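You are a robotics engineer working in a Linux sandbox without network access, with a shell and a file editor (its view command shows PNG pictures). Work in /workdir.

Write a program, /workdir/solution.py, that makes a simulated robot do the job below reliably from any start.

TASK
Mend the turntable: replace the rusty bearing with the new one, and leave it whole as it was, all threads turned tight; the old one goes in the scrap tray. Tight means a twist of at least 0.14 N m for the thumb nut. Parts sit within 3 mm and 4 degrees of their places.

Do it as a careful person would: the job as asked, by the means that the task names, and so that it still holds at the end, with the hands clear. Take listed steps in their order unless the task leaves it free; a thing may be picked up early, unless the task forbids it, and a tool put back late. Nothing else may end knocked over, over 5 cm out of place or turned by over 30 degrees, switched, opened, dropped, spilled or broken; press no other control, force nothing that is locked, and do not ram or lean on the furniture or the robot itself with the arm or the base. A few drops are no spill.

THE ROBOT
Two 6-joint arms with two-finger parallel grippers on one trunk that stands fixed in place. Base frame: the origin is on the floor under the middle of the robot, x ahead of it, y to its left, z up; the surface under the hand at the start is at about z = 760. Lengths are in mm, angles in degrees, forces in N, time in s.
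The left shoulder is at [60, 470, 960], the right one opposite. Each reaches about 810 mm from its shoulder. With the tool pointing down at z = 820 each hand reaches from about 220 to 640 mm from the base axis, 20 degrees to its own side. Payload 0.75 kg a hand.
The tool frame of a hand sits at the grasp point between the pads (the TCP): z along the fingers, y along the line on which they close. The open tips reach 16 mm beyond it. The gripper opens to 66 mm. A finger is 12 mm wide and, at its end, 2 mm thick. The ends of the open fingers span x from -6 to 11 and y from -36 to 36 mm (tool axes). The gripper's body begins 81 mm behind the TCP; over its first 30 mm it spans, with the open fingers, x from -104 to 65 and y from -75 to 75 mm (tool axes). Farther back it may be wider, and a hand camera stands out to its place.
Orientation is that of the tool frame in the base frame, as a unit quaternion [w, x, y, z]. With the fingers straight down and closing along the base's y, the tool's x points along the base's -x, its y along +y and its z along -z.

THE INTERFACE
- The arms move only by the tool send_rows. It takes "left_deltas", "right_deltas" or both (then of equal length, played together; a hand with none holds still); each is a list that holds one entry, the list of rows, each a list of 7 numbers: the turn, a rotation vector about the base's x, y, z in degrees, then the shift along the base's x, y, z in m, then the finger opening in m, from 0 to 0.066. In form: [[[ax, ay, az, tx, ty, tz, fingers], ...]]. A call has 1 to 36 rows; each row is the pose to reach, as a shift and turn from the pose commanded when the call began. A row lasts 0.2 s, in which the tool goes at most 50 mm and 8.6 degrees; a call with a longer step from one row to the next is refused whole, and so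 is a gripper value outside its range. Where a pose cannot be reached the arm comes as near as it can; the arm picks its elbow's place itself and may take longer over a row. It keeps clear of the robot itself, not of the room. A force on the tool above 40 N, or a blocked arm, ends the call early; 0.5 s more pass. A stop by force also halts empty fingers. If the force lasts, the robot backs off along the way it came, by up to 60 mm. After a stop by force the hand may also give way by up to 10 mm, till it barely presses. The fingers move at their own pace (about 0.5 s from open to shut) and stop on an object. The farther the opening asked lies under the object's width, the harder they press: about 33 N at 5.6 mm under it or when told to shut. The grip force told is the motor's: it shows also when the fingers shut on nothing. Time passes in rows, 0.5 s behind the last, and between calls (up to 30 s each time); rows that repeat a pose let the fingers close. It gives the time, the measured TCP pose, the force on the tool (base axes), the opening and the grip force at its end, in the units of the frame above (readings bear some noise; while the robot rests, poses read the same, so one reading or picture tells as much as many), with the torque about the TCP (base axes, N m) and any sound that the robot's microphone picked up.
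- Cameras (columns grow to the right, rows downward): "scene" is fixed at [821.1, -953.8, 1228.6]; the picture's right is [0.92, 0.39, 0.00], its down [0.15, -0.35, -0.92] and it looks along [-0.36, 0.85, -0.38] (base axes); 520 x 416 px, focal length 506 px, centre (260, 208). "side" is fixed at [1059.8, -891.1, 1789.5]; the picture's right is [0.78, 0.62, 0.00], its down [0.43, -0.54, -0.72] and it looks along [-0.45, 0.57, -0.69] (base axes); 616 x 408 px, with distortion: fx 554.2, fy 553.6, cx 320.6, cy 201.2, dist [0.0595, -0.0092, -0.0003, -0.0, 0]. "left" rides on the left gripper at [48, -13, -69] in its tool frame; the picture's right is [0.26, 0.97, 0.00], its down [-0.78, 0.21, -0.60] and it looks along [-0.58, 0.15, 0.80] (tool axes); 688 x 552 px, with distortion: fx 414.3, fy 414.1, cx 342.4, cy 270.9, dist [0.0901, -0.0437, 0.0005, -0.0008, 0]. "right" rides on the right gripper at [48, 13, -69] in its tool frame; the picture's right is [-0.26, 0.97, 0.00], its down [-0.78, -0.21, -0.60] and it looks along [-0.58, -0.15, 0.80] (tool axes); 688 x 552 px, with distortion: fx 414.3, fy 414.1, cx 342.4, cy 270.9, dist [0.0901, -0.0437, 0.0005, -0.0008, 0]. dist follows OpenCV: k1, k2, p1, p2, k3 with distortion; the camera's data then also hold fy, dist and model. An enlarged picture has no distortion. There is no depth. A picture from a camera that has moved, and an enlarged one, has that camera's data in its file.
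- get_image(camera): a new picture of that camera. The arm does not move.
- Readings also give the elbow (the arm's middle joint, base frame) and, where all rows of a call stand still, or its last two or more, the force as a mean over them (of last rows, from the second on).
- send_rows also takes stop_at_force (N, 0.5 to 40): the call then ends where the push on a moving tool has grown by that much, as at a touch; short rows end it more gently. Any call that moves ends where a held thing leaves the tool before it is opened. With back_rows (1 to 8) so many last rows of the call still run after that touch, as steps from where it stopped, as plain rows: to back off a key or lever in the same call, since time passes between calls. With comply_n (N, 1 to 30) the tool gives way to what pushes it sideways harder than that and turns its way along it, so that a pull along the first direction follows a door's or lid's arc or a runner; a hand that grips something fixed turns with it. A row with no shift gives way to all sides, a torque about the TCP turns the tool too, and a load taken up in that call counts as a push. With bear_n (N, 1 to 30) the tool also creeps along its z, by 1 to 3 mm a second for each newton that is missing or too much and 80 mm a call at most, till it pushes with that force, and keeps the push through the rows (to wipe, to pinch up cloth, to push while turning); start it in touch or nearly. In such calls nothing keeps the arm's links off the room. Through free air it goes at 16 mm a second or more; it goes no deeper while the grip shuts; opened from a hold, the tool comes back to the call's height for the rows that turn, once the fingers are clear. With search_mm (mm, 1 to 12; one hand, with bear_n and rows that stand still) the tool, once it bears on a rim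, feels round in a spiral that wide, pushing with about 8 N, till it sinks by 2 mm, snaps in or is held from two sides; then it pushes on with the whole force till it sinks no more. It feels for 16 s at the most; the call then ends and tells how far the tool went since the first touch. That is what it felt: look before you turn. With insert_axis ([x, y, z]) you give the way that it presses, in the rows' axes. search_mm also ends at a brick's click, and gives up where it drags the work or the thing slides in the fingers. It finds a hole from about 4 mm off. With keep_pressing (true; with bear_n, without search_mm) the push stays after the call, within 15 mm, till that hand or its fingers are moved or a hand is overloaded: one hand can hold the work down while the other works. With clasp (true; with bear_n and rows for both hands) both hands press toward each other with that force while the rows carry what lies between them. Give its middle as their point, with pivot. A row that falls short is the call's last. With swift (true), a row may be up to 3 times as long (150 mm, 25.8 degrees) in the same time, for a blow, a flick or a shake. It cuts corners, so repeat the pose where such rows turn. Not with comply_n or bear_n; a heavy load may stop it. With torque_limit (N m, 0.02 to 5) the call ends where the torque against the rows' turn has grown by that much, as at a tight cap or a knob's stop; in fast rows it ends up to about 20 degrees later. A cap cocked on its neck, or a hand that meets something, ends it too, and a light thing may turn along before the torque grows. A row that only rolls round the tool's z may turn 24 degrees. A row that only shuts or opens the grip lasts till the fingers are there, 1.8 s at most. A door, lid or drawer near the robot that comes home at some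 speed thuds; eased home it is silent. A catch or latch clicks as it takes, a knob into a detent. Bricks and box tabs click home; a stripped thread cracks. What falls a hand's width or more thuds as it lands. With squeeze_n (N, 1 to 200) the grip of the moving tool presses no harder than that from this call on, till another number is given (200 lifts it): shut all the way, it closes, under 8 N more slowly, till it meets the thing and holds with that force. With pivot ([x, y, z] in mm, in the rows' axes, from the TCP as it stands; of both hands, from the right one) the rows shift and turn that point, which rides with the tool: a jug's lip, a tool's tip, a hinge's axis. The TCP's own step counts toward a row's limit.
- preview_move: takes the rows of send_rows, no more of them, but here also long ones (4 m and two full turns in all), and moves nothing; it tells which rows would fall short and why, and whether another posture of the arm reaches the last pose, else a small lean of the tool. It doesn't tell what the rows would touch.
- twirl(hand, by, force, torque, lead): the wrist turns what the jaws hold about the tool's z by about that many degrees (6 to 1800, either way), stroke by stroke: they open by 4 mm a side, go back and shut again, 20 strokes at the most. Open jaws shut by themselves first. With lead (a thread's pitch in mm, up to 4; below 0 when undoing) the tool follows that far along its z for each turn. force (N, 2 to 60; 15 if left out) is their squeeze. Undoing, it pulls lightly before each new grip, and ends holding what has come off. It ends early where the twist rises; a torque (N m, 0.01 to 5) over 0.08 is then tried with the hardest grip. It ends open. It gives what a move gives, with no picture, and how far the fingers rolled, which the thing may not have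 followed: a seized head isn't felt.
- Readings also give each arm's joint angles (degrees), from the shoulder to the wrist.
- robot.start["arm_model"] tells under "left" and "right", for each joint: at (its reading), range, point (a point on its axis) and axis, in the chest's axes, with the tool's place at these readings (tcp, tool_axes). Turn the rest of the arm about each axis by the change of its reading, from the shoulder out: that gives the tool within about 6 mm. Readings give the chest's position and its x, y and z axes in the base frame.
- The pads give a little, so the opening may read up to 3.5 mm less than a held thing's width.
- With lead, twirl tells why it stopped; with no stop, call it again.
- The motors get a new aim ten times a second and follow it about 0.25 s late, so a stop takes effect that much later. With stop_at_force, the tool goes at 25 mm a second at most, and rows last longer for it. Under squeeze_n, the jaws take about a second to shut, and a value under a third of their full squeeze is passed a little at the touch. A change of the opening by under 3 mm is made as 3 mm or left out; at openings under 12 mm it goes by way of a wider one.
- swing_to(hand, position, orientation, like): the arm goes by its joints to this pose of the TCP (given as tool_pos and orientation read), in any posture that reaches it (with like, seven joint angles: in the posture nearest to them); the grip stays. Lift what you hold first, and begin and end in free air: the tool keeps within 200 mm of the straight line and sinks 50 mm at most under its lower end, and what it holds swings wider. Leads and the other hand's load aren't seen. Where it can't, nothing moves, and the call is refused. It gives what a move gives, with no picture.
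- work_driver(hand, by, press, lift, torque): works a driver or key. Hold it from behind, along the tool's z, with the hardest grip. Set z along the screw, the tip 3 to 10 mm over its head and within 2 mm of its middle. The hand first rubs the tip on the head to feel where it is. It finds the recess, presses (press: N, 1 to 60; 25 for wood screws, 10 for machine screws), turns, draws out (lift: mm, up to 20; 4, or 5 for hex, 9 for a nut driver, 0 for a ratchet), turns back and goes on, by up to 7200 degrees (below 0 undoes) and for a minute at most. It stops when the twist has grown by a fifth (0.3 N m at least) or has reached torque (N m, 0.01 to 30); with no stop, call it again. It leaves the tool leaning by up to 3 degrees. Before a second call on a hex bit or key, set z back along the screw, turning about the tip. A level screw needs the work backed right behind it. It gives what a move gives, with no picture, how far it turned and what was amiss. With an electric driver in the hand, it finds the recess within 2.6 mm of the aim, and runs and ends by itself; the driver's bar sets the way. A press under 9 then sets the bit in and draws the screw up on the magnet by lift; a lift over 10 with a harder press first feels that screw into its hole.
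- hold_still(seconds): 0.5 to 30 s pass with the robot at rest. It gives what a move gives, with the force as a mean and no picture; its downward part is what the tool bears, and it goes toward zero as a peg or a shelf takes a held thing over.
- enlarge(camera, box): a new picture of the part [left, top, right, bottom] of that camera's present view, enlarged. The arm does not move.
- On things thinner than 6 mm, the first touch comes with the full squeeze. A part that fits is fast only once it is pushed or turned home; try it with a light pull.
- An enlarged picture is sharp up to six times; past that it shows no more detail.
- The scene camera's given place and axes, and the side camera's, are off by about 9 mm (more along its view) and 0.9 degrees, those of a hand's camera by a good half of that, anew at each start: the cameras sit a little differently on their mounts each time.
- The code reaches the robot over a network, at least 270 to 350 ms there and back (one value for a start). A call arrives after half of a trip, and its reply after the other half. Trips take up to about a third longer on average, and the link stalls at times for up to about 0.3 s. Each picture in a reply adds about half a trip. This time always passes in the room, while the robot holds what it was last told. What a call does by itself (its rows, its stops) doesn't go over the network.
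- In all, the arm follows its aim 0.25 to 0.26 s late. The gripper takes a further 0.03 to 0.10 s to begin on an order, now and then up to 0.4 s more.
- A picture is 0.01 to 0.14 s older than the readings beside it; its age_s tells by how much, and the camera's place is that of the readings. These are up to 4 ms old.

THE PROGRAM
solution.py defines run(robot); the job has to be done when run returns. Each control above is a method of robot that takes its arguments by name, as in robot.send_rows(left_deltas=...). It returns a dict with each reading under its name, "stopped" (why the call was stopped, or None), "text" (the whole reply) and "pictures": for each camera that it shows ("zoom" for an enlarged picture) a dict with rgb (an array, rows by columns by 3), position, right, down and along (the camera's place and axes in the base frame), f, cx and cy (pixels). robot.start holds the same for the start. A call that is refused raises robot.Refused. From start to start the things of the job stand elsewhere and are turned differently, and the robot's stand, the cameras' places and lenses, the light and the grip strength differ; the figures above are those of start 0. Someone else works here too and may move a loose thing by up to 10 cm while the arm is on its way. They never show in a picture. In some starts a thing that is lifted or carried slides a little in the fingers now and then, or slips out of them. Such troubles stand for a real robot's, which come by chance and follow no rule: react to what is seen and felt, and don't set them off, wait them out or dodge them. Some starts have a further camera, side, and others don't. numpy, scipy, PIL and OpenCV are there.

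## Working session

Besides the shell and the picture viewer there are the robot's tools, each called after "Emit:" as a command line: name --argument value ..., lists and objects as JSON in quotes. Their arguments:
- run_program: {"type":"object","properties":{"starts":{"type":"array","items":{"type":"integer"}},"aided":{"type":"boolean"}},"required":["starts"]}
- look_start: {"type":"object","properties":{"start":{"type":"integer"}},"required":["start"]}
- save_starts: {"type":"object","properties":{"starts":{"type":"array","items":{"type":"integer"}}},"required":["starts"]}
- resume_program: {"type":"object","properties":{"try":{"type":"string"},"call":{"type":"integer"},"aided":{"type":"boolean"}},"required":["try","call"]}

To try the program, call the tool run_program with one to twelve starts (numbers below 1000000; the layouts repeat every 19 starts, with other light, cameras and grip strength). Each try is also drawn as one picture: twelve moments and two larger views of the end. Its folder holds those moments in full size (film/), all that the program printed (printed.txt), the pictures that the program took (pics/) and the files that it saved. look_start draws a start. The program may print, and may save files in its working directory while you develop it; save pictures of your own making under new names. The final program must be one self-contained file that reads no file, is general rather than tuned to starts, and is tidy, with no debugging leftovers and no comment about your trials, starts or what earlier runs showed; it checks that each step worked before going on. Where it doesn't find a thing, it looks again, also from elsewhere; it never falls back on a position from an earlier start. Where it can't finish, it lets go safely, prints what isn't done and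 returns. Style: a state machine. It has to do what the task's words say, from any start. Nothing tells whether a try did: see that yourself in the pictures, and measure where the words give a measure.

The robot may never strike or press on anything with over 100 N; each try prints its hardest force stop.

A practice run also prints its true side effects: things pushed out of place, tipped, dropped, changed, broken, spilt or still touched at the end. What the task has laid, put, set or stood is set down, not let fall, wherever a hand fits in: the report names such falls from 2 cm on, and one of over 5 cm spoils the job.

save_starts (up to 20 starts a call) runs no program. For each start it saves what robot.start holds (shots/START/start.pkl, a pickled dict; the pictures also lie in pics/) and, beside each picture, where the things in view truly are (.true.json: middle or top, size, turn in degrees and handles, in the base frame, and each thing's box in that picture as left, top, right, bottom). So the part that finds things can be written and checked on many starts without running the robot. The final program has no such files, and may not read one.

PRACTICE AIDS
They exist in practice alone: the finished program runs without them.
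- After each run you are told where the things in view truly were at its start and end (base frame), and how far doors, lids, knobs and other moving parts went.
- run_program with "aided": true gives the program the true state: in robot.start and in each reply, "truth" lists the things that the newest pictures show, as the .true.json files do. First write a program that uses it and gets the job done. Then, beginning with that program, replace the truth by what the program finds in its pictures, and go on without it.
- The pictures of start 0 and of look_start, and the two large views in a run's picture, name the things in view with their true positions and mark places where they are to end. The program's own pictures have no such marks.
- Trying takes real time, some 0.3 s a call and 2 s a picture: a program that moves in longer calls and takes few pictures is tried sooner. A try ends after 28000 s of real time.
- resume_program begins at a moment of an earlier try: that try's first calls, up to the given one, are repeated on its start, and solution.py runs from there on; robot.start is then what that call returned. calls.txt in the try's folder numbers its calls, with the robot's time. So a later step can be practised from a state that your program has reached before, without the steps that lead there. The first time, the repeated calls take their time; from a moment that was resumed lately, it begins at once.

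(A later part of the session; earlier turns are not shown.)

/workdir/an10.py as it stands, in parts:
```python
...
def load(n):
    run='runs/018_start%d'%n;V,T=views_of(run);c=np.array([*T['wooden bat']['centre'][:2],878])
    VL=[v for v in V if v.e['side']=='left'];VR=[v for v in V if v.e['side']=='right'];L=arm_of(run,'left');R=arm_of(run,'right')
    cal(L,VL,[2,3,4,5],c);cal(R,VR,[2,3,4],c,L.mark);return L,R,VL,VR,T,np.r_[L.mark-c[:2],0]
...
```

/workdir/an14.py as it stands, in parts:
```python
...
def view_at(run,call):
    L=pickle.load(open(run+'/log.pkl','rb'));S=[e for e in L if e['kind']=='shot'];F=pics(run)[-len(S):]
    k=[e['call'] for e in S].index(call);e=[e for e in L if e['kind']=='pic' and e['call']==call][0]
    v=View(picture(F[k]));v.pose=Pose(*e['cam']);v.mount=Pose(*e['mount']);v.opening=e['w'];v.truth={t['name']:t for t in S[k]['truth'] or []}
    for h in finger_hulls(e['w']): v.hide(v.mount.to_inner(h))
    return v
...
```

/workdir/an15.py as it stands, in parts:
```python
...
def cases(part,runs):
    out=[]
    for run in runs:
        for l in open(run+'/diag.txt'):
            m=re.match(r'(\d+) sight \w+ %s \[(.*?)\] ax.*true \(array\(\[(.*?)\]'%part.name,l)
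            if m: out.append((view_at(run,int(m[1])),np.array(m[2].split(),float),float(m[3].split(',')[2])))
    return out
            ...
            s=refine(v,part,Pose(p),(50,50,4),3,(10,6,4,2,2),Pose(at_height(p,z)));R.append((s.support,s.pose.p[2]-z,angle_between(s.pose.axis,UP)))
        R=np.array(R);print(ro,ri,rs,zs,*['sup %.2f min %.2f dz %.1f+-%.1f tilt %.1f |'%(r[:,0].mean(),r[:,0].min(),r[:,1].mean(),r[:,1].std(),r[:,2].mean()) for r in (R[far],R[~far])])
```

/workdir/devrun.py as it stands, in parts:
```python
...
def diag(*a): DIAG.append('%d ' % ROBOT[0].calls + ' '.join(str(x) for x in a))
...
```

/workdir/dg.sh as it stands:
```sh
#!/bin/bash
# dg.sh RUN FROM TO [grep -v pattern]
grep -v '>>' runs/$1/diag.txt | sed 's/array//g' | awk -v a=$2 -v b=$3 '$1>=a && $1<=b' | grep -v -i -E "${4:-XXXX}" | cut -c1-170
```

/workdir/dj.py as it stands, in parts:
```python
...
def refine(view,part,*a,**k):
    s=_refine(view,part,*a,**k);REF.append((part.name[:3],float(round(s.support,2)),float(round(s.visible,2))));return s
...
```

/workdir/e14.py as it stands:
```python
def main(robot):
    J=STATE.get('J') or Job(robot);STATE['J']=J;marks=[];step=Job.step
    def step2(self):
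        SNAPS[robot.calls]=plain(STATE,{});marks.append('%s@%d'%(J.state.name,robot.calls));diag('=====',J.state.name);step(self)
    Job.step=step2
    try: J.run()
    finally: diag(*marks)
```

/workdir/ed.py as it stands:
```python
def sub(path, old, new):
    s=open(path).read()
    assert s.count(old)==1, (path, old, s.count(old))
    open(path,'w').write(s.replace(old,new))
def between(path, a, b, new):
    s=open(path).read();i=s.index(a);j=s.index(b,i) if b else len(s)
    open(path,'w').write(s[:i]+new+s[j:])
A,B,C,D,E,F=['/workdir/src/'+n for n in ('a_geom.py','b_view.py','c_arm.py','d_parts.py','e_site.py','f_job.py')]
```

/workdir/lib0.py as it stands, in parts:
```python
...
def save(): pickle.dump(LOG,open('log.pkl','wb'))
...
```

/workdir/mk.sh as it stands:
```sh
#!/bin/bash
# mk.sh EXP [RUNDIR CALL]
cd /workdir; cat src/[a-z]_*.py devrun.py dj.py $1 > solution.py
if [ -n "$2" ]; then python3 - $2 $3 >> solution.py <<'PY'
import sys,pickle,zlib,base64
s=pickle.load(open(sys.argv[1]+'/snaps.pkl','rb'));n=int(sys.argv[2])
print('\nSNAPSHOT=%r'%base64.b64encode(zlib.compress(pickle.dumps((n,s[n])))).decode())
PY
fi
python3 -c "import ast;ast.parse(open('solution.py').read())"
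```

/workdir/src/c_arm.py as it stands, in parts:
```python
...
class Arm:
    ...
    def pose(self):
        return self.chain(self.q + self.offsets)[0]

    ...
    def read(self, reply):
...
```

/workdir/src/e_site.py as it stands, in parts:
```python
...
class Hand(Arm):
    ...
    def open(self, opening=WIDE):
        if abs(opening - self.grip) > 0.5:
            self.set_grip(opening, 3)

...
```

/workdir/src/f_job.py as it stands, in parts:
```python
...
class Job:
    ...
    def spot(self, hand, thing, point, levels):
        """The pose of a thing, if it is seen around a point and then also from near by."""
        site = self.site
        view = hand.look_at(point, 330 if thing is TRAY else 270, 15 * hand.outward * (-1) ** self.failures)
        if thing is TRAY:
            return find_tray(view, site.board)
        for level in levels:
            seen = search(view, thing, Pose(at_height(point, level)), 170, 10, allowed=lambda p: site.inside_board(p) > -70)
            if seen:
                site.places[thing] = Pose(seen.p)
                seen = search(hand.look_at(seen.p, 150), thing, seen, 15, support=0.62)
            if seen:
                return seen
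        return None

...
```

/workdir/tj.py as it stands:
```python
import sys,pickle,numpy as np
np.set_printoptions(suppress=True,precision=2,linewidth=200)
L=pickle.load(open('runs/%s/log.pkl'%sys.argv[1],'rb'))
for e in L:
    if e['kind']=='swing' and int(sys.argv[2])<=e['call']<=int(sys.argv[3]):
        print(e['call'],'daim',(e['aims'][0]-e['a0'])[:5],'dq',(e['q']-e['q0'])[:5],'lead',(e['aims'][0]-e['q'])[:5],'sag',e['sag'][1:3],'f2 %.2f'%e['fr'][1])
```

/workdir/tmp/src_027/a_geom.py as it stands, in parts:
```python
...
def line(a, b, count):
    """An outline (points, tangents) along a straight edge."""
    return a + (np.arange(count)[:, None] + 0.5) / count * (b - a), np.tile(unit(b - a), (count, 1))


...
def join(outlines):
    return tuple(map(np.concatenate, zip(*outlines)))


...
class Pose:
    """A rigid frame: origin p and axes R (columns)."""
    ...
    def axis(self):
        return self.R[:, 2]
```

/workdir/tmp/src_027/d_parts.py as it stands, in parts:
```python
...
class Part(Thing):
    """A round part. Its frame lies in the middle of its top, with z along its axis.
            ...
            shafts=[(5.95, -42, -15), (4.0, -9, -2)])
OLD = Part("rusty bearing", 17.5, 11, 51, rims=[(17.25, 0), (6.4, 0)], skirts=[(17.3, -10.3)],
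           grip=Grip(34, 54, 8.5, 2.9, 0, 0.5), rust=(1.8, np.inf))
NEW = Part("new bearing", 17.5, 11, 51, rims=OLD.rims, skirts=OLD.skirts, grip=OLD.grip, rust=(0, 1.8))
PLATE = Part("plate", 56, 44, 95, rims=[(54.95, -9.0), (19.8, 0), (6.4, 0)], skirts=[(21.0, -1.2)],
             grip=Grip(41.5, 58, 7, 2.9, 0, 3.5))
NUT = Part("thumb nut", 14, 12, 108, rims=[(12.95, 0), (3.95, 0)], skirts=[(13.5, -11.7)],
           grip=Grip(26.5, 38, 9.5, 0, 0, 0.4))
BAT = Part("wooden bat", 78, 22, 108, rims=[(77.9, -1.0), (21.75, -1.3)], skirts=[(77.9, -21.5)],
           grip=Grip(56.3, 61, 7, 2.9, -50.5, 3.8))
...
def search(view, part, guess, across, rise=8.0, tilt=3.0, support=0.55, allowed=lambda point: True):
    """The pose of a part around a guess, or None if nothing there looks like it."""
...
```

```bash
cd /workdir && python3 - <<'EOF'
from ed import *
sub(D,'rims=[(17.25, 0), (6.4, 0)], skirts=[(17.3, -10.3)]','rims=[(17.35, 0), (6.6, 0)], skirts=[(17.3, -10.3)]')
sub(D,'rims=OLD.rims, skirts=OLD.skirts, grip=OLD.grip, rust=(0, 1.8))','rims=[(16.9, 0), (7.15, 0)], skirts=OLD.skirts,\n           grip=OLD.grip, rust=(0, 1.8))')
sub(D,'rims=[(12.95, 0), (3.95, 0)], skirts=[(13.5, -11.7)]','rims=[(12.95, 0), (4.05, 0)], skirts=[(13.7, -11.6)]')
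sub(F,'support=0.62','support=0.58')
EOF
cat > hs.py <<'EOF'
# hs.py RUN... : least supports of check_hold and sight, per part
import sys,re,collections
R=collections.defaultdict(list)
for run in sys.argv[1:]:
    D=open(run+'/diag.txt').read().splitlines()
    for a,b in zip(D,D[1:]):
        k=a.split()[1]
        if k in('hold','sight') and 'fits' in b and 'NONE' not in a:
            m=re.search(r"\('(\w+)', ([\d.]+), ([\d.]+)\)",b);R[k,m[1]].append((float(m[2]),run[5:]+'/'+a.split()[0]))
for k,v in sorted(R.items()): print(*k,len(v),' '.join('%.2f@%s'%x for x in sorted(v)[:3]))
EOF
python3 hs.py runs/027_*; ./mk.sh e14.py; rm -rf tmp/src_031; cp -r src tmp/src_031
```

```text
hold new 19 0.74@027_start6/295 0.77@027_start8/310 0.77@027_start8/338
hold pla 24 0.80@027_start8/225 0.81@027_start8/221 0.81@027_start8/394
hold rus 24 0.85@027_start6/270 0.88@027_start8/257 0.89@027_start5/273
hold thu 24 0.79@027_start10/169 0.81@027_start10/430 0.84@027_start7/423
hold woo 25 0.88@027_start5/59 0.92@027_start10/58 0.93@027_start5/521
sight foo 13 0.89@027_start5/288 0.93@027_start8/375 0.94@027_start10/292
sight new 35 0.59@027_start8/302 0.62@027_start10/369 0.62@027_start9/302
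sight pla 54 0.65@027_start10/532 0.69@027_start8/597 0.71@027_start6/528
sight rus 36 0.67@027_start7/218 0.70@027_start10/221 0.70@027_start8/242
sight thu 193 0.72@027_start10/528 0.75@027_start8/545 0.78@027_start9/517
sight woo 42 0.91@027_start6/561 0.92@027_start6/54 0.93@027_start6/565
```

Emit:
run_program --starts '[30,31,32,33,34,35,36,37]' --aided true

```text
start 30: the program ran to its end; ended at 773 s after 546 calls; force stops 0; side effects: none; picture: runs/031_start30/film.png
truly, at the start (base frame, mm): turntable foot middle [321.0, 14.0, 824.0], turned -53.0 degrees; new bearing middle [449.0, -39.0, 776.0], turned 47.0 degrees; turntable plate middle [321.0, 14.0, 843.0], turned -53.0 degrees; wooden bat middle [321.0, 14.0, 867.0], turned -53.0 degrees; thumb nut middle [321.0, 14.0, 872.0], turned -53.0 degrees; rusty bearing middle [321.0, 14.0, 816.0], turned -53.0 degrees; whirler scrap top [340.0, -159.0, 774.0], turned -21.0 degrees; scrap tray middle [340.0, -159.0, 783.0], turned -21.0 degrees; repair board middle [360.0, 27.0, 778.0], turned -91.0 degrees; painted plate middle [649.0, -67.0, 771.0], turned -90.0 degrees
truly, at the end (base frame, mm): turntable foot middle [321.0, 14.0, 824.0], turned -53.0 degrees; new bearing middle [321.0, 13.0, 816.0], turned 62.0 degrees; turntable plate middle [321.0, 14.0, 843.0], turned -52.0 degrees; wooden bat middle [321.0, 13.0, 867.0], turned -53.0 degrees; thumb nut middle [321.0, 14.0, 872.0], turned -28.0 degrees; rusty bearing middle [339.0, -160.0, 780.0], turned -112.0 degrees; whirler scrap top [340.0, -159.0, 774.0], turned -21.0 degrees; scrap tray middle [340.0, -159.0, 783.0], turned -21.0 degrees; turntable leaflet middle [332.0, -560.0, 893.0], turned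 -90.0 degrees
The turntable is mended, and the rusty bearing is in the scrap tray.

start 31: the program ran to its end; ended at 847 s after 585 calls; force stops 0; side effects: none; picture: runs/031_start31/film.png
truly, at the start (base frame, mm): turntable foot middle [395.0, 131.0, 824.0], turned -109.0 degrees; new bearing middle [260.0, -119.0, 776.0], turned 35.0 degrees; turntable plate middle [395.0, 131.0, 843.0], turned -109.0 degrees; wooden bat middle [395.0, 131.0, 867.0], turned -109.0 degrees; thumb nut middle [395.0, 131.0, 872.0], turned -109.0 degrees; rusty bearing middle [395.0, 131.0, 816.0], turned -109.0 degrees; whirler scrap top [417.0, -120.0, 774.0], turned -90.0 degrees; repair board middle [359.0, 105.0, 778.0], turned -90.0 degrees; scrap tray middle [417.0, -120.0, 783.0], turned -90.0 degrees; phone middle [609.0, 333.0, 765.0], turned -126.0 degrees; painted plate middle [649.0, 32.0, 771.0], turned -90.0 degrees
truly, at the end (base frame, mm): turntable foot middle [395.0, 130.0, 824.0], turned -110.0 degrees; new bearing middle [395.0, 130.0, 816.0], turned 34.0 degrees; turntable plate middle [396.0, 130.0, 843.0], turned -110.0 degrees; wooden bat middle [397.0, 130.0, 867.0], turned -109.0 degrees; thumb nut middle [395.0, 130.0, 872.0], turned -69.0 degrees; rusty bearing middle [415.0, -123.0, 780.0], turned -107.0 degrees; whirler scrap top [418.0, -120.0, 774.0], turned -90.0 degrees; turntable leaflet middle [345.0, -497.0, 893.0], turned -93.0 degrees; repair board middle [359.0, 105.0, 778.0], turned -90.0 degrees; scrap tray middle [418.0, -120.0, 783.0], turned -90.0 degrees
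The turntable is mended, and the rusty bearing is in the scrap tray.

start 32: the program ran to its end; ended at 847 s after 592 calls; force stops 0; side effects: none; picture: runs/031_start32/film.png
truly, at the start (base frame, mm): turntable foot middle [394.0, 60.0, 824.0], turned -93.0 degrees; new bearing middle [357.0, -68.0, 776.0], turned -37.0 degrees; turntable plate middle [394.0, 60.0, 843.0], turned -93.0 degrees; wooden bat middle [394.0, 60.0, 867.0], turned -93.0 degrees; thumb nut middle [394.0, 60.0, 872.0], turned -93.0 degrees; rusty bearing middle [394.0, 60.0, 816.0], turned -93.0 degrees; whirler scrap top [473.0, -148.0, 774.0], turned -88.0 degrees; repair board middle [407.0, 76.0, 778.0], turned -88.0 degrees; scrap tray middle [473.0, -148.0, 783.0], turned -88.0 degrees; phone middle [659.0, 283.0, 765.0], turned -126.0 degrees
truly, at the end (base frame, mm): turntable foot middle [395.0, 60.0, 824.0], turned -93.0 degrees; new bearing middle [395.0, 60.0, 816.0], turned -33.0 degrees; turntable plate middle [395.0, 60.0, 843.0], turned -143.0 degrees; wooden bat middle [394.0, 59.0, 867.0], turned -93.0 degrees; thumb nut middle [395.0, 60.0, 872.0], turned -66.0 degrees; rusty bearing middle [473.0, -144.0, 780.0], turned -79.0 degrees; whirler scrap top [474.0, -147.0, 774.0], turned -88.0 degrees; turntable leaflet middle [364.0, -547.0, 893.0], turned -89.0 degrees; repair board middle [407.0, 76.0, 778.0], turned -88.0 degrees
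The turntable is mended, and the rusty bearing is in the scrap tray.

start 33: the program ran to its end; ended at 822 s after 548 calls; force stops 0; side effects: none; picture: runs/031_start33/film.png
truly, at the start (base frame, mm): turntable foot middle [396.0, 140.0, 824.0], turned -122.0 degrees; new bearing middle [428.0, -28.0, 776.0], turned 178.0 degrees; turntable plate middle [396.0, 140.0, 843.0], turned -122.0 degrees; wooden bat middle [396.0, 140.0, 867.0], turned -122.0 degrees; thumb nut middle [396.0, 140.0, 872.0], turned -122.0 degrees; rusty bearing middle [396.0, 140.0, 816.0], turned -122.0 degrees; whirler scrap top [522.0, -35.0, 774.0], turned -89.0 degrees; scrap tray middle [522.0, -35.0, 783.0], turned -89.0 degrees; repair board middle [459.0, 189.0, 778.0], turned -89.0 degrees; turntable leaflet middle [448.0, -365.0, 893.0], turned -94.0 degrees
truly, at the end (base frame, mm): turntable foot middle [395.0, 140.0, 824.0], turned -122.0 degrees; new bearing middle [396.0, 140.0, 816.0], turned 163.0 degrees; turntable plate middle [396.0, 140.0, 843.0], turned -122.0 degrees; wooden bat middle [396.0, 140.0, 867.0], turned -121.0 degrees; thumb nut middle [395.0, 140.0, 872.0], turned -67.0 degrees; rusty bearing middle [525.0, -31.0, 780.0], turned -166.0 degrees; whirler scrap top [522.0, -35.0, 774.0], turned -89.0 degrees; turntable leaflet middle [448.0, -365.0, 893.0], turned -94.0 degrees
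The turntable is mended, and the rusty bearing is in the scrap tray.

start 34: the program ran to its end; ended at 839 s after 584 calls; force stops 0; side effects: none; picture: runs/031_start34/film.png
truly, at the start (base frame, mm): turntable foot middle [322.0, 88.0, 824.0], turned -129.0 degrees; new bearing middle [277.0, -77.0, 776.0], turned -90.0 degrees; turntable plate middle [322.0, 88.0, 843.0], turned -129.0 degrees; wooden bat middle [322.0, 88.0, 867.0], turned -129.0 degrees; thumb nut middle [322.0, 88.0, 872.0], turned -129.0 degrees; rusty bearing middle [322.0, 88.0, 816.0], turned -129.0 degrees; whirler scrap top [375.0, -103.0, 774.0], turned 171.0 degrees; scrap tray middle [375.0, -103.0, 783.0], turned 171.0 degrees; repair board middle [353.0, 92.0, 778.0], turned -90.0 degrees; phone middle [609.0, 333.0, 765.0], turned -126.0 degrees; turntable leaflet middle [353.0, -454.0, 893.0], turned -91.0 degrees
truly, at the end (base frame, mm): turntable foot middle [322.0, 88.0, 824.0], turned -130.0 degrees; new bearing middle [322.0, 88.0, 816.0], turned -121.0 degrees; turntable plate middle [322.0, 88.0, 843.0], turned -130.0 degrees; wooden bat middle [323.0, 87.0, 867.0], turned -126.0 degrees; thumb nut middle [322.0, 88.0, 872.0], turned -78.0 degrees; rusty bearing middle [376.0, -103.0, 780.0], turned -178.0 degrees; whirler scrap top [375.0, -103.0, 774.0], turned 171.0 degrees; turntable leaflet middle [353.0, -454.0, 893.0], turned -91.0 degrees; repair board middle [353.0, 92.0, 778.0], turned -90.0 degrees; scrap tray middle [375.0, -103.0, 783.0], turned 171.0 degrees
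Trouble while trying to fit the new bearing: the new bearing is held fast
Trouble while trying to put the thumb nut back: the thumb nut slipped out of the fingers
The turntable is mended, and the rusty bearing is in the scrap tray.

start 35: the program ran to its end; ended at 793 s after 546 calls; force stops 0; side effects: none; picture: runs/031_start35/film.png
truly, at the start (base frame, mm): turntable foot middle [391.0, 140.0, 824.0], turned -69.0 degrees; new bearing middle [327.0, 17.0, 776.0], turned 32.0 degrees; turntable plate middle [391.0, 140.0, 843.0], turned -69.0 degrees; wooden bat middle [391.0, 140.0, 867.0], turned -69.0 degrees; thumb nut middle [391.0, 140.0, 872.0], turned -69.0 degrees; rusty bearing middle [391.0, 140.0, 816.0], turned -69.0 degrees; whirler scrap top [414.0, -100.0, 774.0], turned -78.0 degrees; scrap tray middle [414.0, -100.0, 783.0], turned -78.0 degrees; repair board middle [419.0, 133.0, 778.0], turned -90.0 degrees; phone middle [659.0, 383.0, 765.0], turned -126.0 degrees
truly, at the end (base frame, mm): turntable foot middle [390.0, 140.0, 824.0], turned -70.0 degrees; new bearing middle [391.0, 140.0, 816.0], turned 32.0 degrees; turntable plate middle [391.0, 140.0, 843.0], turned -68.0 degrees; wooden bat middle [392.0, 139.0, 867.0], turned -69.0 degrees; thumb nut middle [390.0, 140.0, 872.0], turned -3.0 degrees; rusty bearing middle [414.0, -102.0, 780.0], turned 169.0 degrees; whirler scrap top [415.0, -100.0, 774.0], turned -78.0 degrees; turntable leaflet middle [382.0, -424.0, 893.0], turned -89.0 degrees; scrap tray middle [415.0, -100.0, 783.0], turned -78.0 degrees; repair board middle [419.0, 133.0, 778.0], turned -90.0 degrees
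Trouble while trying to fit the new bearing: the new bearing is not where it was
The turntable is mended, and the rusty bearing is in the scrap tray.

start 36: the program ran to its end; ended at 943 s after 637 calls; force stops 0; side effects: none; picture: runs/031_start36/film.png
truly, at the start (base frame, mm): turntable foot middle [460.0, 113.0, 824.0], turned -63.0 degrees; new bearing middle [473.0, -48.0, 776.0], turned 171.0 degrees; turntable plate middle [460.0, 113.0, 843.0], turned -63.0 degrees; wooden bat middle [460.0, 113.0, 867.0], turned -63.0 degrees; thumb nut middle [460.0, 113.0, 872.0], turned -63.0 degrees; rusty bearing middle [460.0, 113.0, 816.0], turned -63.0 degrees; whirler scrap top [472.0, -199.0, 774.0], turned 163.0 degrees; scrap tray middle [472.0, -199.0, 783.0], turned 163.0 degrees; repair board middle [508.0, 61.0, 778.0], turned -90.0 degrees
truly, at the end (base frame, mm): turntable foot middle [455.0, 111.0, 824.0], turned -67.0 degrees; new bearing middle [456.0, 111.0, 816.0], turned 166.0 degrees; turntable plate middle [455.0, 111.0, 843.0], turned -82.0 degrees; wooden bat middle [454.0, 110.0, 867.0], turned -63.0 degrees; thumb nut middle [455.0, 111.0, 872.0], turned -11.0 degrees; rusty bearing middle [473.0, -198.0, 780.0], turned 178.0 degrees; whirler scrap top [472.0, -199.0, 774.0], turned 163.0 degrees
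Trouble while trying to fit the new bearing: the new bearing is held fast
Trouble while trying to fit the new bearing: the new bearing is held fast
Trouble while trying to fit the new bearing: the new bearing is held fast
The turntable is mended, and the rusty bearing is in the scrap tray.

start 37: the program ran to its end; ended at 792 s after 577 calls; force stops 0; side effects: none; picture: runs/031_start37/film.png
truly, at the start (base frame, mm): turntable foot middle [388.0, 111.0, 824.0], turned -68.0 degrees; new bearing middle [362.0, -85.0, 776.0], turned 141.0 degrees; turntable plate middle [388.0, 111.0, 843.0], turned -68.0 degrees; wooden bat middle [388.0, 111.0, 867.0], turned -68.0 degrees; thumb nut middle [388.0, 111.0, 872.0], turned -68.0 degrees; rusty bearing middle [388.0, 111.0, 816.0], turned -68.0 degrees; whirler scrap top [482.0, -65.0, 774.0], turned -88.0 degrees; repair board middle [413.0, 158.0, 778.0], turned -88.0 degrees; scrap tray middle [482.0, -65.0, 783.0], turned -88.0 degrees; turntable leaflet middle [386.0, -430.0, 893.0], turned -87.0 degrees; painted plate middle [699.0, 83.0, 771.0], turned -90.0 degrees; phone middle [659.0, 383.0, 765.0], turned -126.0 degrees
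truly, at the end (base frame, mm): turntable foot middle [388.0, 110.0, 824.0], turned -68.0 degrees; new bearing middle [389.0, 109.0, 816.0], turned 136.0 degrees; turntable plate middle [388.0, 109.0, 843.0], turned -62.0 degrees; wooden bat middle [389.0, 109.0, 867.0], turned -69.0 degrees; thumb nut middle [388.0, 110.0, 872.0], turned -12.0 degrees; rusty bearing middle [481.0, -65.0, 780.0], turned -68.0 degrees; whirler scrap top [483.0, -64.0, 774.0], turned -88.0 degrees; turntable leaflet middle [386.0, -430.0, 893.0], turned -87.0 degrees; repair board middle [413.0, 157.0, 778.0], turned -88.0 degrees
The turntable is mended, and the rusty bearing is in the scrap tray.
```

```bash
cd /workdir
for r in 34 36; do tail -1 runs/031_start$r/diag.txt; done; c=$(grep '===== NEW_ON' runs/031_start36/diag.txt | sed -n 2p | cut -d' ' -f1); ./dg.sh 031_start36 $((c-19)) $c 'fits' | cut -c1-150;  python3 tj.py 031_start36 $((c-14)) $((c-6)); c=$(grep '===== NUT_ON' runs/031_start34/diag.txt | sed -n 2p | cut -d' ' -f1); ./dg.sh 031_start34 $((c-3)) $((c+14)) 'hop' | cut -c1-170
```

```text
584 SURVEY@0 BAT_OFF@44 UNSCREW@75 NUT_OFF@148 PLATE_OFF@175 OLD_OFF@214 NEW_ON@274 NEW_ON@298 PLATE_ON@355 NUT_ON@402 NUT_ON@418 TIGHTEN@455 BAT_ON@534 CHECK@575
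637 SURVEY@0 BAT_OFF@44 UNSCREW@75 NUT_OFF@149 PLATE_OFF@175 OLD_OFF@206 NEW_ON@264 NEW_ON@288 NEW_ON@315 NEW_ON@338 PLATE_ON@393 NUT_ON@441 TIGHTEN@471 BAT_ON@565 CHECK@628
269 sight left foot [462.41 120.38 876.96] ax [-0.05  0.09] d [ 1.41  7.38 -0.04] true (([461., 113., 877.]), 0)
271  travel left [471.32 -39.39 881.  ] yaw -45 err [-1.19  1.41 -1.1  -0.2   0.29  0.11]
272 sight left new bearing [476.97 -40.2  781.36] ax [ 0.33 -0.22] d [3.97 7.8  0.36] true (([473., -48., 781.]), 0)
273  travel left [474.24 -37.47 813.19] yaw -45 err [-0.61  1.45 -1.38  0.14  0.4   0.16]
274 sight left new bearing [477.21 -40.22 781.17] ax [ 0.05 -0.07] d [4.21 7.78 0.17] true (([473., -48., 781.]), 0)
275   hop left [474.48 -37.49 803.  ] err [ 1.    0.16  1.05 -0.14 -0.21 -0.1 ] Fz 3.7
276   hop left [474.48 -37.49 803.  ] err [ 0.46 -0.41  0.62 -0.16 -0.24 -0.18] Fz 3.0
277   hop left [474.48 -37.49 803.  ] err [-0.   -0.22 -1.42  0.07  0.06 -0.13] Fz 2.8
278   HOP left [474.48 -37.49 794.75] err [-0.96  0.45 -0.6   0.11  0.12 -0.2 ] Fz 3.5
279   HOP left [474.48 -37.49 790.5 ] err [-0.43  0.61 -0.    0.25  0.04 -0.18] Fz 3.9
281   HOP left [474.35 -37.95 802.57] err [-0.75  1.21 -7.45  0.44  0.32  0.07] Fz -8.3
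282   HOP left [473.96 -36.98 791.1 ] err [-0.43  0.39  0.75 -0.06  0.02 -0.06] Fz 4.5
283   HOP left [473.96 -36.98 787.1 ] err [ 1.43 -1.29  3.44 -0.21 -0.17  0.01] Fz 2.6
283 descend left 0.05682093619941497
286   HOP left [475.49 -38.37 802.15] err [-1.44  1.04 -7.1   0.36  0.5   0.12] Fz -8.0
287   HOP left [475.49 -38.37 813.4 ] err [-1.47  1.06 -6.84  0.38  0.56  0.14] Fz -7.2
288 sight left new bearing [477.73 -40.79 781.41] ax [ 0.18 -0.07] d [3.73 8.21 0.41] true (([474., -49., 781.]), 0)
288 ===== NEW_ON
275 daim [ 0.25  0.8  -0.2  -0.04 -1.12] dq [ 0.01  0.67  0.21 -0.38 -1.38] lead [ 0.18 -0.32 -0.39 -0.02 -0.17] sag [-1.57 -0.18] f2 1.20
276 daim [ 0.02  0.02 -0.29  0.1   0.3 ] dq [ 0.07  0.04  0.02 -0.01 -0.09] lead [ 0.13 -0.33 -0.71  0.08  0.23] sag [-1.56 -0.18] f2 1.21
277 daim [-0.14  0.01 -0.04 -0.01  0.1 ] dq [ 0.    0.35 -0.4   0.1   0.42] lead [-0.01 -0.68 -0.35 -0.02 -0.09] sag [-1.55 -0.22] f2 1.22
278 daim [ 0.    0.66  0.99 -0.14 -1.17] dq [ 0.02  0.38  0.69  0.   -1.  ] lead [-0.02 -0.4  -0.05 -0.17 -0.25] sag [-1.66 -0.15] f2 1.15
279 daim [ 0.02  0.39 -0.69 -0.02 -0.46] dq [-0.    0.45 -0.18 -0.2  -0.2 ] lead [-0.   -0.46 -0.56  0.01 -0.5 ] sag [-1.66 -0.15] f2 1.15
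281 daim [-0.01 -3.45 -0.32  0.27  1.41] dq [-0.   -0.39 -0.28 -0.    1.21] lead [-0.   -3.58 -0.56  0.08  0.01] sag [-1.66 -0.15] f2 1.15
282 daim [-0.    3.27  1.02 -0.32 -1.17] dq [ 0.01  0.01  0.71 -0.1  -1.  ] lead [-0.01 -0.32 -0.24 -0.15 -0.16] sag [-1.66 -0.15] f2 1.15
416 hold thumb nut [-0.43  0.04  5.11] ax [-0.11  0.  ] world ax [-0.65  0.51] d [-7.72 10.52 -1.42] true (([243., 352., 798.]), 1) w 26.8
416      fits [('thu', 0.91, 0.85), ('thu', 0.91, 0.85), ('thu', 0.47, 0.85)]
416 took thumb nut left e1 lean 0 yaw -45 to [324.75 101.19 878.  ] -45
418 STOP stopped in row 1 (left hand): the held thing left the tool; the commanded pose is now the measured one
418 ===== NUT_ON
422  travel left [201.77 397.55 964.91] yaw -47 err [-0.6  -0.77 -0.03 -0.61 -1.41 -0.12]
424  travel left [232.36 355.76 848.35] yaw -34 err [-0.78  0.19  2.92  0.05  0.02 -0.04]
425      fits [('thu', 0.97, 1.0), ('thu', 0.49, 1.0), ('thu', 0.49, 1.0)]
426  travel left [324.68 101.05 919.5 ] yaw -45 err [-1.17  0.33 -3.57  0.23  0.21 -0.01]
427 sight left plate [324.54 101.22 864.98] ax [0.01 0.01] d [ 2.54 13.22 -0.02] true (([322.,  88., 865.]), 0)
427      fits [('pla', 0.94, 0.78), ('pla', 0.94, 0.78), ('pla', 0.94, 0.78)]
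429  travel left [236.56 352.42 876.12] yaw -45 err [ 0.37 -3.24  4.89 -0.67 -0.79 -0.53]
430 sight left thumb nut [236.83 352.51 779.21] ax [-1.72  0.68] d [-6.17 11.51 -2.79] true (([243., 341., 782.]), 0)
430      fits [('thu', 0.94, 1.0), ('thu', 0.93, 1.0), ('thu', 0.93, 1.0)]
431  travel left [236.83 352.51 809.21] yaw -45 err [ 0.15 -1.42  2.41  0.02 -0.02 -0.07]
432 sight left thumb nut [235.97 352.23 780.72] ax [-0.79  0.16] d [-7.03 11.23 -1.28] true (([243., 341., 782.]), 0)
432      fits [('thu', 0.96, 1.0), ('thu', 0.9, 1.0), ('thu', 0.9, 1.0)]
```

```bash
cd /workdir && cat > an16.py <<'EOF'
# bat against nut in the last look at the bat
import sys,re
args=sys.argv[1:];__name__='x';exec(open('an14.py').read())
for run in args:
    D=open(run+'/diag.txt').read().splitlines()
    l=[l for l in D if ' sight left wooden bat' in l][-1];c=int(l.split()[0]);p=np.array(re.search(r'\[(.*?)\]',l)[1].split(),float)
    v=view_at(run,c);b=search(v,BAT,Pose(p),10)
    top=Part('n',14,12,108,rims=NUT.rims)
    n=refine(v,top,Pose(b.p),(5,5,.2),.2,(10,6,4,2,2),Pose(b.p,b.R))
    pl=[l for l in D if ' sight left plate' in l][-1];pp=np.array(re.search(r'\[(.*?)\]',pl)[1].split(),float)
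    T=v.truth;print(run[5:],'bat-nut',(b.p-n.pose.p),'sup %.2f'%n.support,'true',np.subtract(T['wooden bat']['centre'],T['thumb nut']['centre'])[:2],'bat-aim',(b.p-pp)[:2])
EOF
python3 an16.py runs/027_* runs/031_*
```

```text
027_start10 bat-nut [ 1.25 -0.58  0.01] sup 1.00 true [ 2. -1.] bat-aim [0.16 1.17]
027_start5 bat-nut [0.68 0.22 0.02] sup 1.00 true [1. 0.] bat-aim [0.09 1.36]
027_start6 bat-nut [-0.35  0.31  0.02] sup 1.00 true [-1.  1.] bat-aim [ 0.3 -1.2]
027_start7 bat-nut [1.25 0.79 0.02] sup 1.00 true [1. 0.] bat-aim [-0.2   1.02]
027_start8 bat-nut [-0.44  1.16 -0.01] sup 1.00 true [0. 1.] bat-aim [ 1.33 -0.54]
027_start9 bat-nut [ 1.13 -0.15  0.02] sup 1.00 true [1. 0.] bat-aim [-0.22  1.28]
031_start30 bat-nut [-0.46 -0.64  0.01] sup 1.00 true [ 0. -1.] bat-aim [-1.36 -0.6 ]
031_start31 bat-nut [ 1.35 -0.47  0.01] sup 0.98 true [2. 0.] bat-aim [0.6  1.25]
031_start32 bat-nut [-0.9  -0.42  0.02] sup 1.00 true [-1. -1.] bat-aim [ 0.63 -1.45]
031_start33 bat-nut [ 0.56 -0.15 -0.  ] sup 1.00 true [1. 0.] bat-aim [-0.18  1.81]
031_start34 bat-nut [ 1.11 -0.43  0.04] sup 0.98 true [ 1. -1.] bat-aim [0.07 1.23]
031_start35 bat-nut [ 0.91 -0.21  0.02] sup 1.00 true [ 2. -1.] bat-aim [-0.06  1.28]
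031_start36 bat-nut [-1.   -1.16 -0.01] sup 1.00 true [-1. -1.] bat-aim [-0.09 -0.16]
031_start37 bat-nut [ 0.39 -0.11  0.01] sup 1.00 true [ 1. -1.] bat-aim [-0.04  2.49]
```

```bash
cd /workdir && cat > an17.py <<'EOF'
import pickle,glob,numpy as np
from PIL import Image,ImageDraw
im=Image.new('RGB',(1400,800),'white');d=ImageDraw.Draw(im);R=[]
for f in sorted(glob.glob('runs/027_*/log.pkl')+glob.glob('runs/031_*/log.pkl')):
    for e in pickle.load(open(f,'rb')):
        if e['kind']=='swing' and e['load']<1:
            p,M=e['pose'];sh=np.array([60,470*(1 if e['side']=='left' else -1)]);w=p-200*M[:,2];r=np.hypot(*(w[:2]-sh))
            R.append((r,e['side']=='left',*(e['q']-e['q0'])[1:3],*(e['aims'][0]-e['q'])[1:3],int(f.split('start')[1].split('/')[0])))
R=np.array(R)
for j,(lo,hi) in enumerate(((-4.5,1.5),(-2,1))):
    X=lambda r:20+700*j+(r-200)*1.6;Y=lambda v:780-760*(v-lo)/(hi-lo)
    for v in np.arange(lo,hi,.5): d.line([X(200),Y(v),X(610),Y(v)],'lightgray');d.text((X(200),Y(v)),'%.1f'%v,'black')
    for r in range(200,601,100): d.text((X(r),788),str(r),'black')
    for sgn,col in((1,'red'),(-1,'blue')):
        S=R[sgn*R[:,2+j]>0.3];S=S[np.abs(S[:,4+j])<5]
        for r in S: d.ellipse([X(r[0])-2,Y(r[4+j])-2,X(r[0])+2,Y(r[4+j])+2],col if r[1] else 'white',col)
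        c=np.polyfit(S[:,0]-500,S[:,4+j],1);res=S[:,4+j]-np.polyval(c,S[:,0]-500);print('J%d'%(j+2),sgn,len(S),c.round(4),'sd %.2f'%res.std(),'per start',' '.join('%.1f'%np.median(res[S[:,6]==s]) for s in np.unique(S[:,6])))
im.save('tmp/m.png')
EOF
python3 an17.py
```

```text
J2 1 796 [-0.0016 -0.3277] sd 0.12 per start -0.1 -0.0 -0.0 0.0 0.0 -0.0 -0.0 0.1 0.0 -0.0 -0.0 -0.0 -0.0 -0.0
J2 -1 550 [-0.0044 -2.7612] sd 0.18 per start 0.0 0.1 0.0 -0.0 0.0 0.0 0.0 -0.1 -0.1 0.1 0.1 0.1 -0.2 0.2
J3 1 575 [-0.0006  0.0313] sd 0.19 per start 0.0 0.1 0.0 -0.0 -0.1 0.0 -0.1 -0.0 -0.1 0.1 0.0 0.0 -0.1 -0.1
J3 -1 514 [ 4.000e-04 -6.706e-01] sd 0.22 per start 0.0 0.0 -0.0 -0.0 -0.1 0.1 0.2 -0.2 -0.0 -0.1 -0.1 -0.0 0.1 -0.0
```

View /workdir/tmp/m.png

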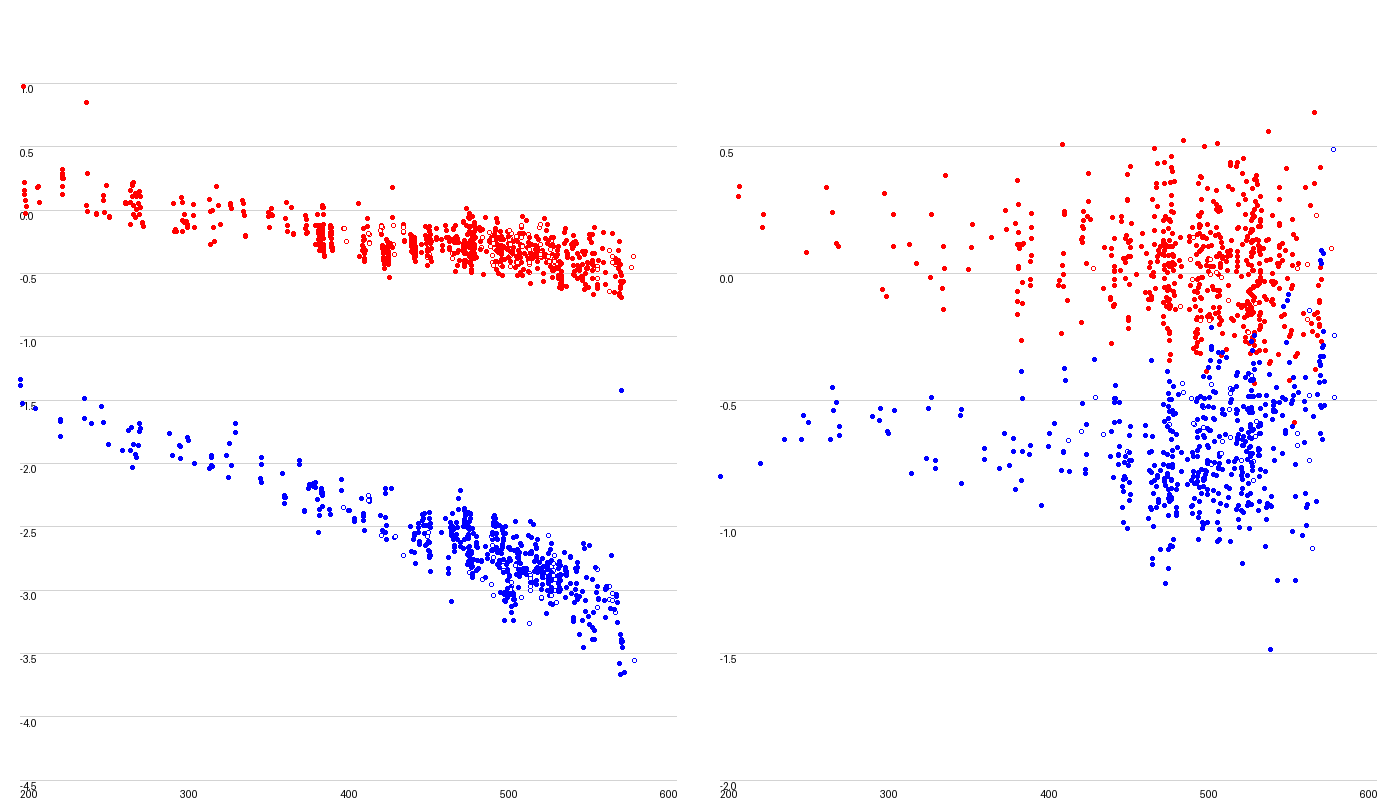

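```bash
cd /workdir && cat > an17b.py <<'EOF'
import pickle,glob,numpy as np
np.set_printoptions(suppress=True,precision=4)
R=[]
for f in sorted(glob.glob('runs/027_*/log.pkl')+glob.glob('runs/031_*/log.pkl')):
    for e in pickle.load(open(f,'rb')):
        if e['kind']=='swing':
            p,M=e['pose'];sh=np.array([60,470*(1 if e['side']=='left' else -1)]);w=p-200*M[:,2];el=np.array(e['r'][e['side']+'_elbow'])
            R.append((np.hypot(*(w[:2]-sh)),np.hypot(*(p[:2]-sh)),(el[:2]-sh)@(w[:2]-sh)/np.hypot(*(w[:2]-sh)),e['load'],*(e['q']-e['q0']),*(e['aims'][0]-e['q'])))
R=np.array(R)
for sgn in(1,-1):
    S=R[(sgn*R[:,5]>0.3)&(np.abs(R[:,11])<6)];U=S[S[:,3]<1]
    for cols in([0],[1],[1,2],[0,1,2]):
        A=np.c_[U[:,cols],np.ones(len(U))];c=np.linalg.lstsq(A,U[:,11],rcond=None)[0];print(sgn,cols,c,'sd %.3f'%(U[:,11]-A@c).std())
    A=np.c_[U[:,[1,2]],np.ones(len(U))];c=np.linalg.lstsq(A,U[:,11],rcond=None)[0];H=S[S[:,3]>1];res=H[:,11]-np.c_[H[:,[1,2]],np.ones(len(H))]@c
    print('   load: deg per Nm',np.median(res/(H[:,3]*H[:,1]/1000)),len(H))
for j in(0,2,3,4,5):
    print('J%d'%(j+1),*['%.2f'%np.median(R[(sgn*R[:,4+j]>0.15)&(R[:,3]<1),10+j]) for sgn in(1,-1)],'loaded',*['%.2f'%np.median(R[(sgn*R[:,4+j]>0.15)&(R[:,3]>1),10+j]) for sgn in(1,-1)])
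EOF
python3 an17b.py
```

```text
1 [0] [-0.0016  0.4561] sd 0.118
1 [1] [-0.0015  0.4569] sd 0.117
1 [1, 2] [-0.0012 -0.0007  0.4294] sd 0.116
1 [0, 1, 2] [-0.001  -0.0008  0.0005  0.5109] sd 0.114
   load: deg per Nm -0.17853685140580047 145
-1 [0] [-0.0044 -0.5457] sd 0.180
-1 [1] [-0.0043 -0.5677] sd 0.178
-1 [1, 2] [-0.002  -0.0039 -0.8538] sd 0.167
-1 [0, 1, 2] [-0.0004 -0.0019 -0.0035 -0.8187] sd 0.167
   load: deg per Nm -0.2758970844309328 148
J1 0.09 -0.07 loaded 0.07 -0.08
J3 0.07 -0.68 loaded -0.06 -0.94
J4 0.04 -0.01 loaded 0.02 0.01
J5 0.15 -0.27 loaded 0.21 -0.24
J6 -0.00 -0.06 loaded 0.11 -0.04
```

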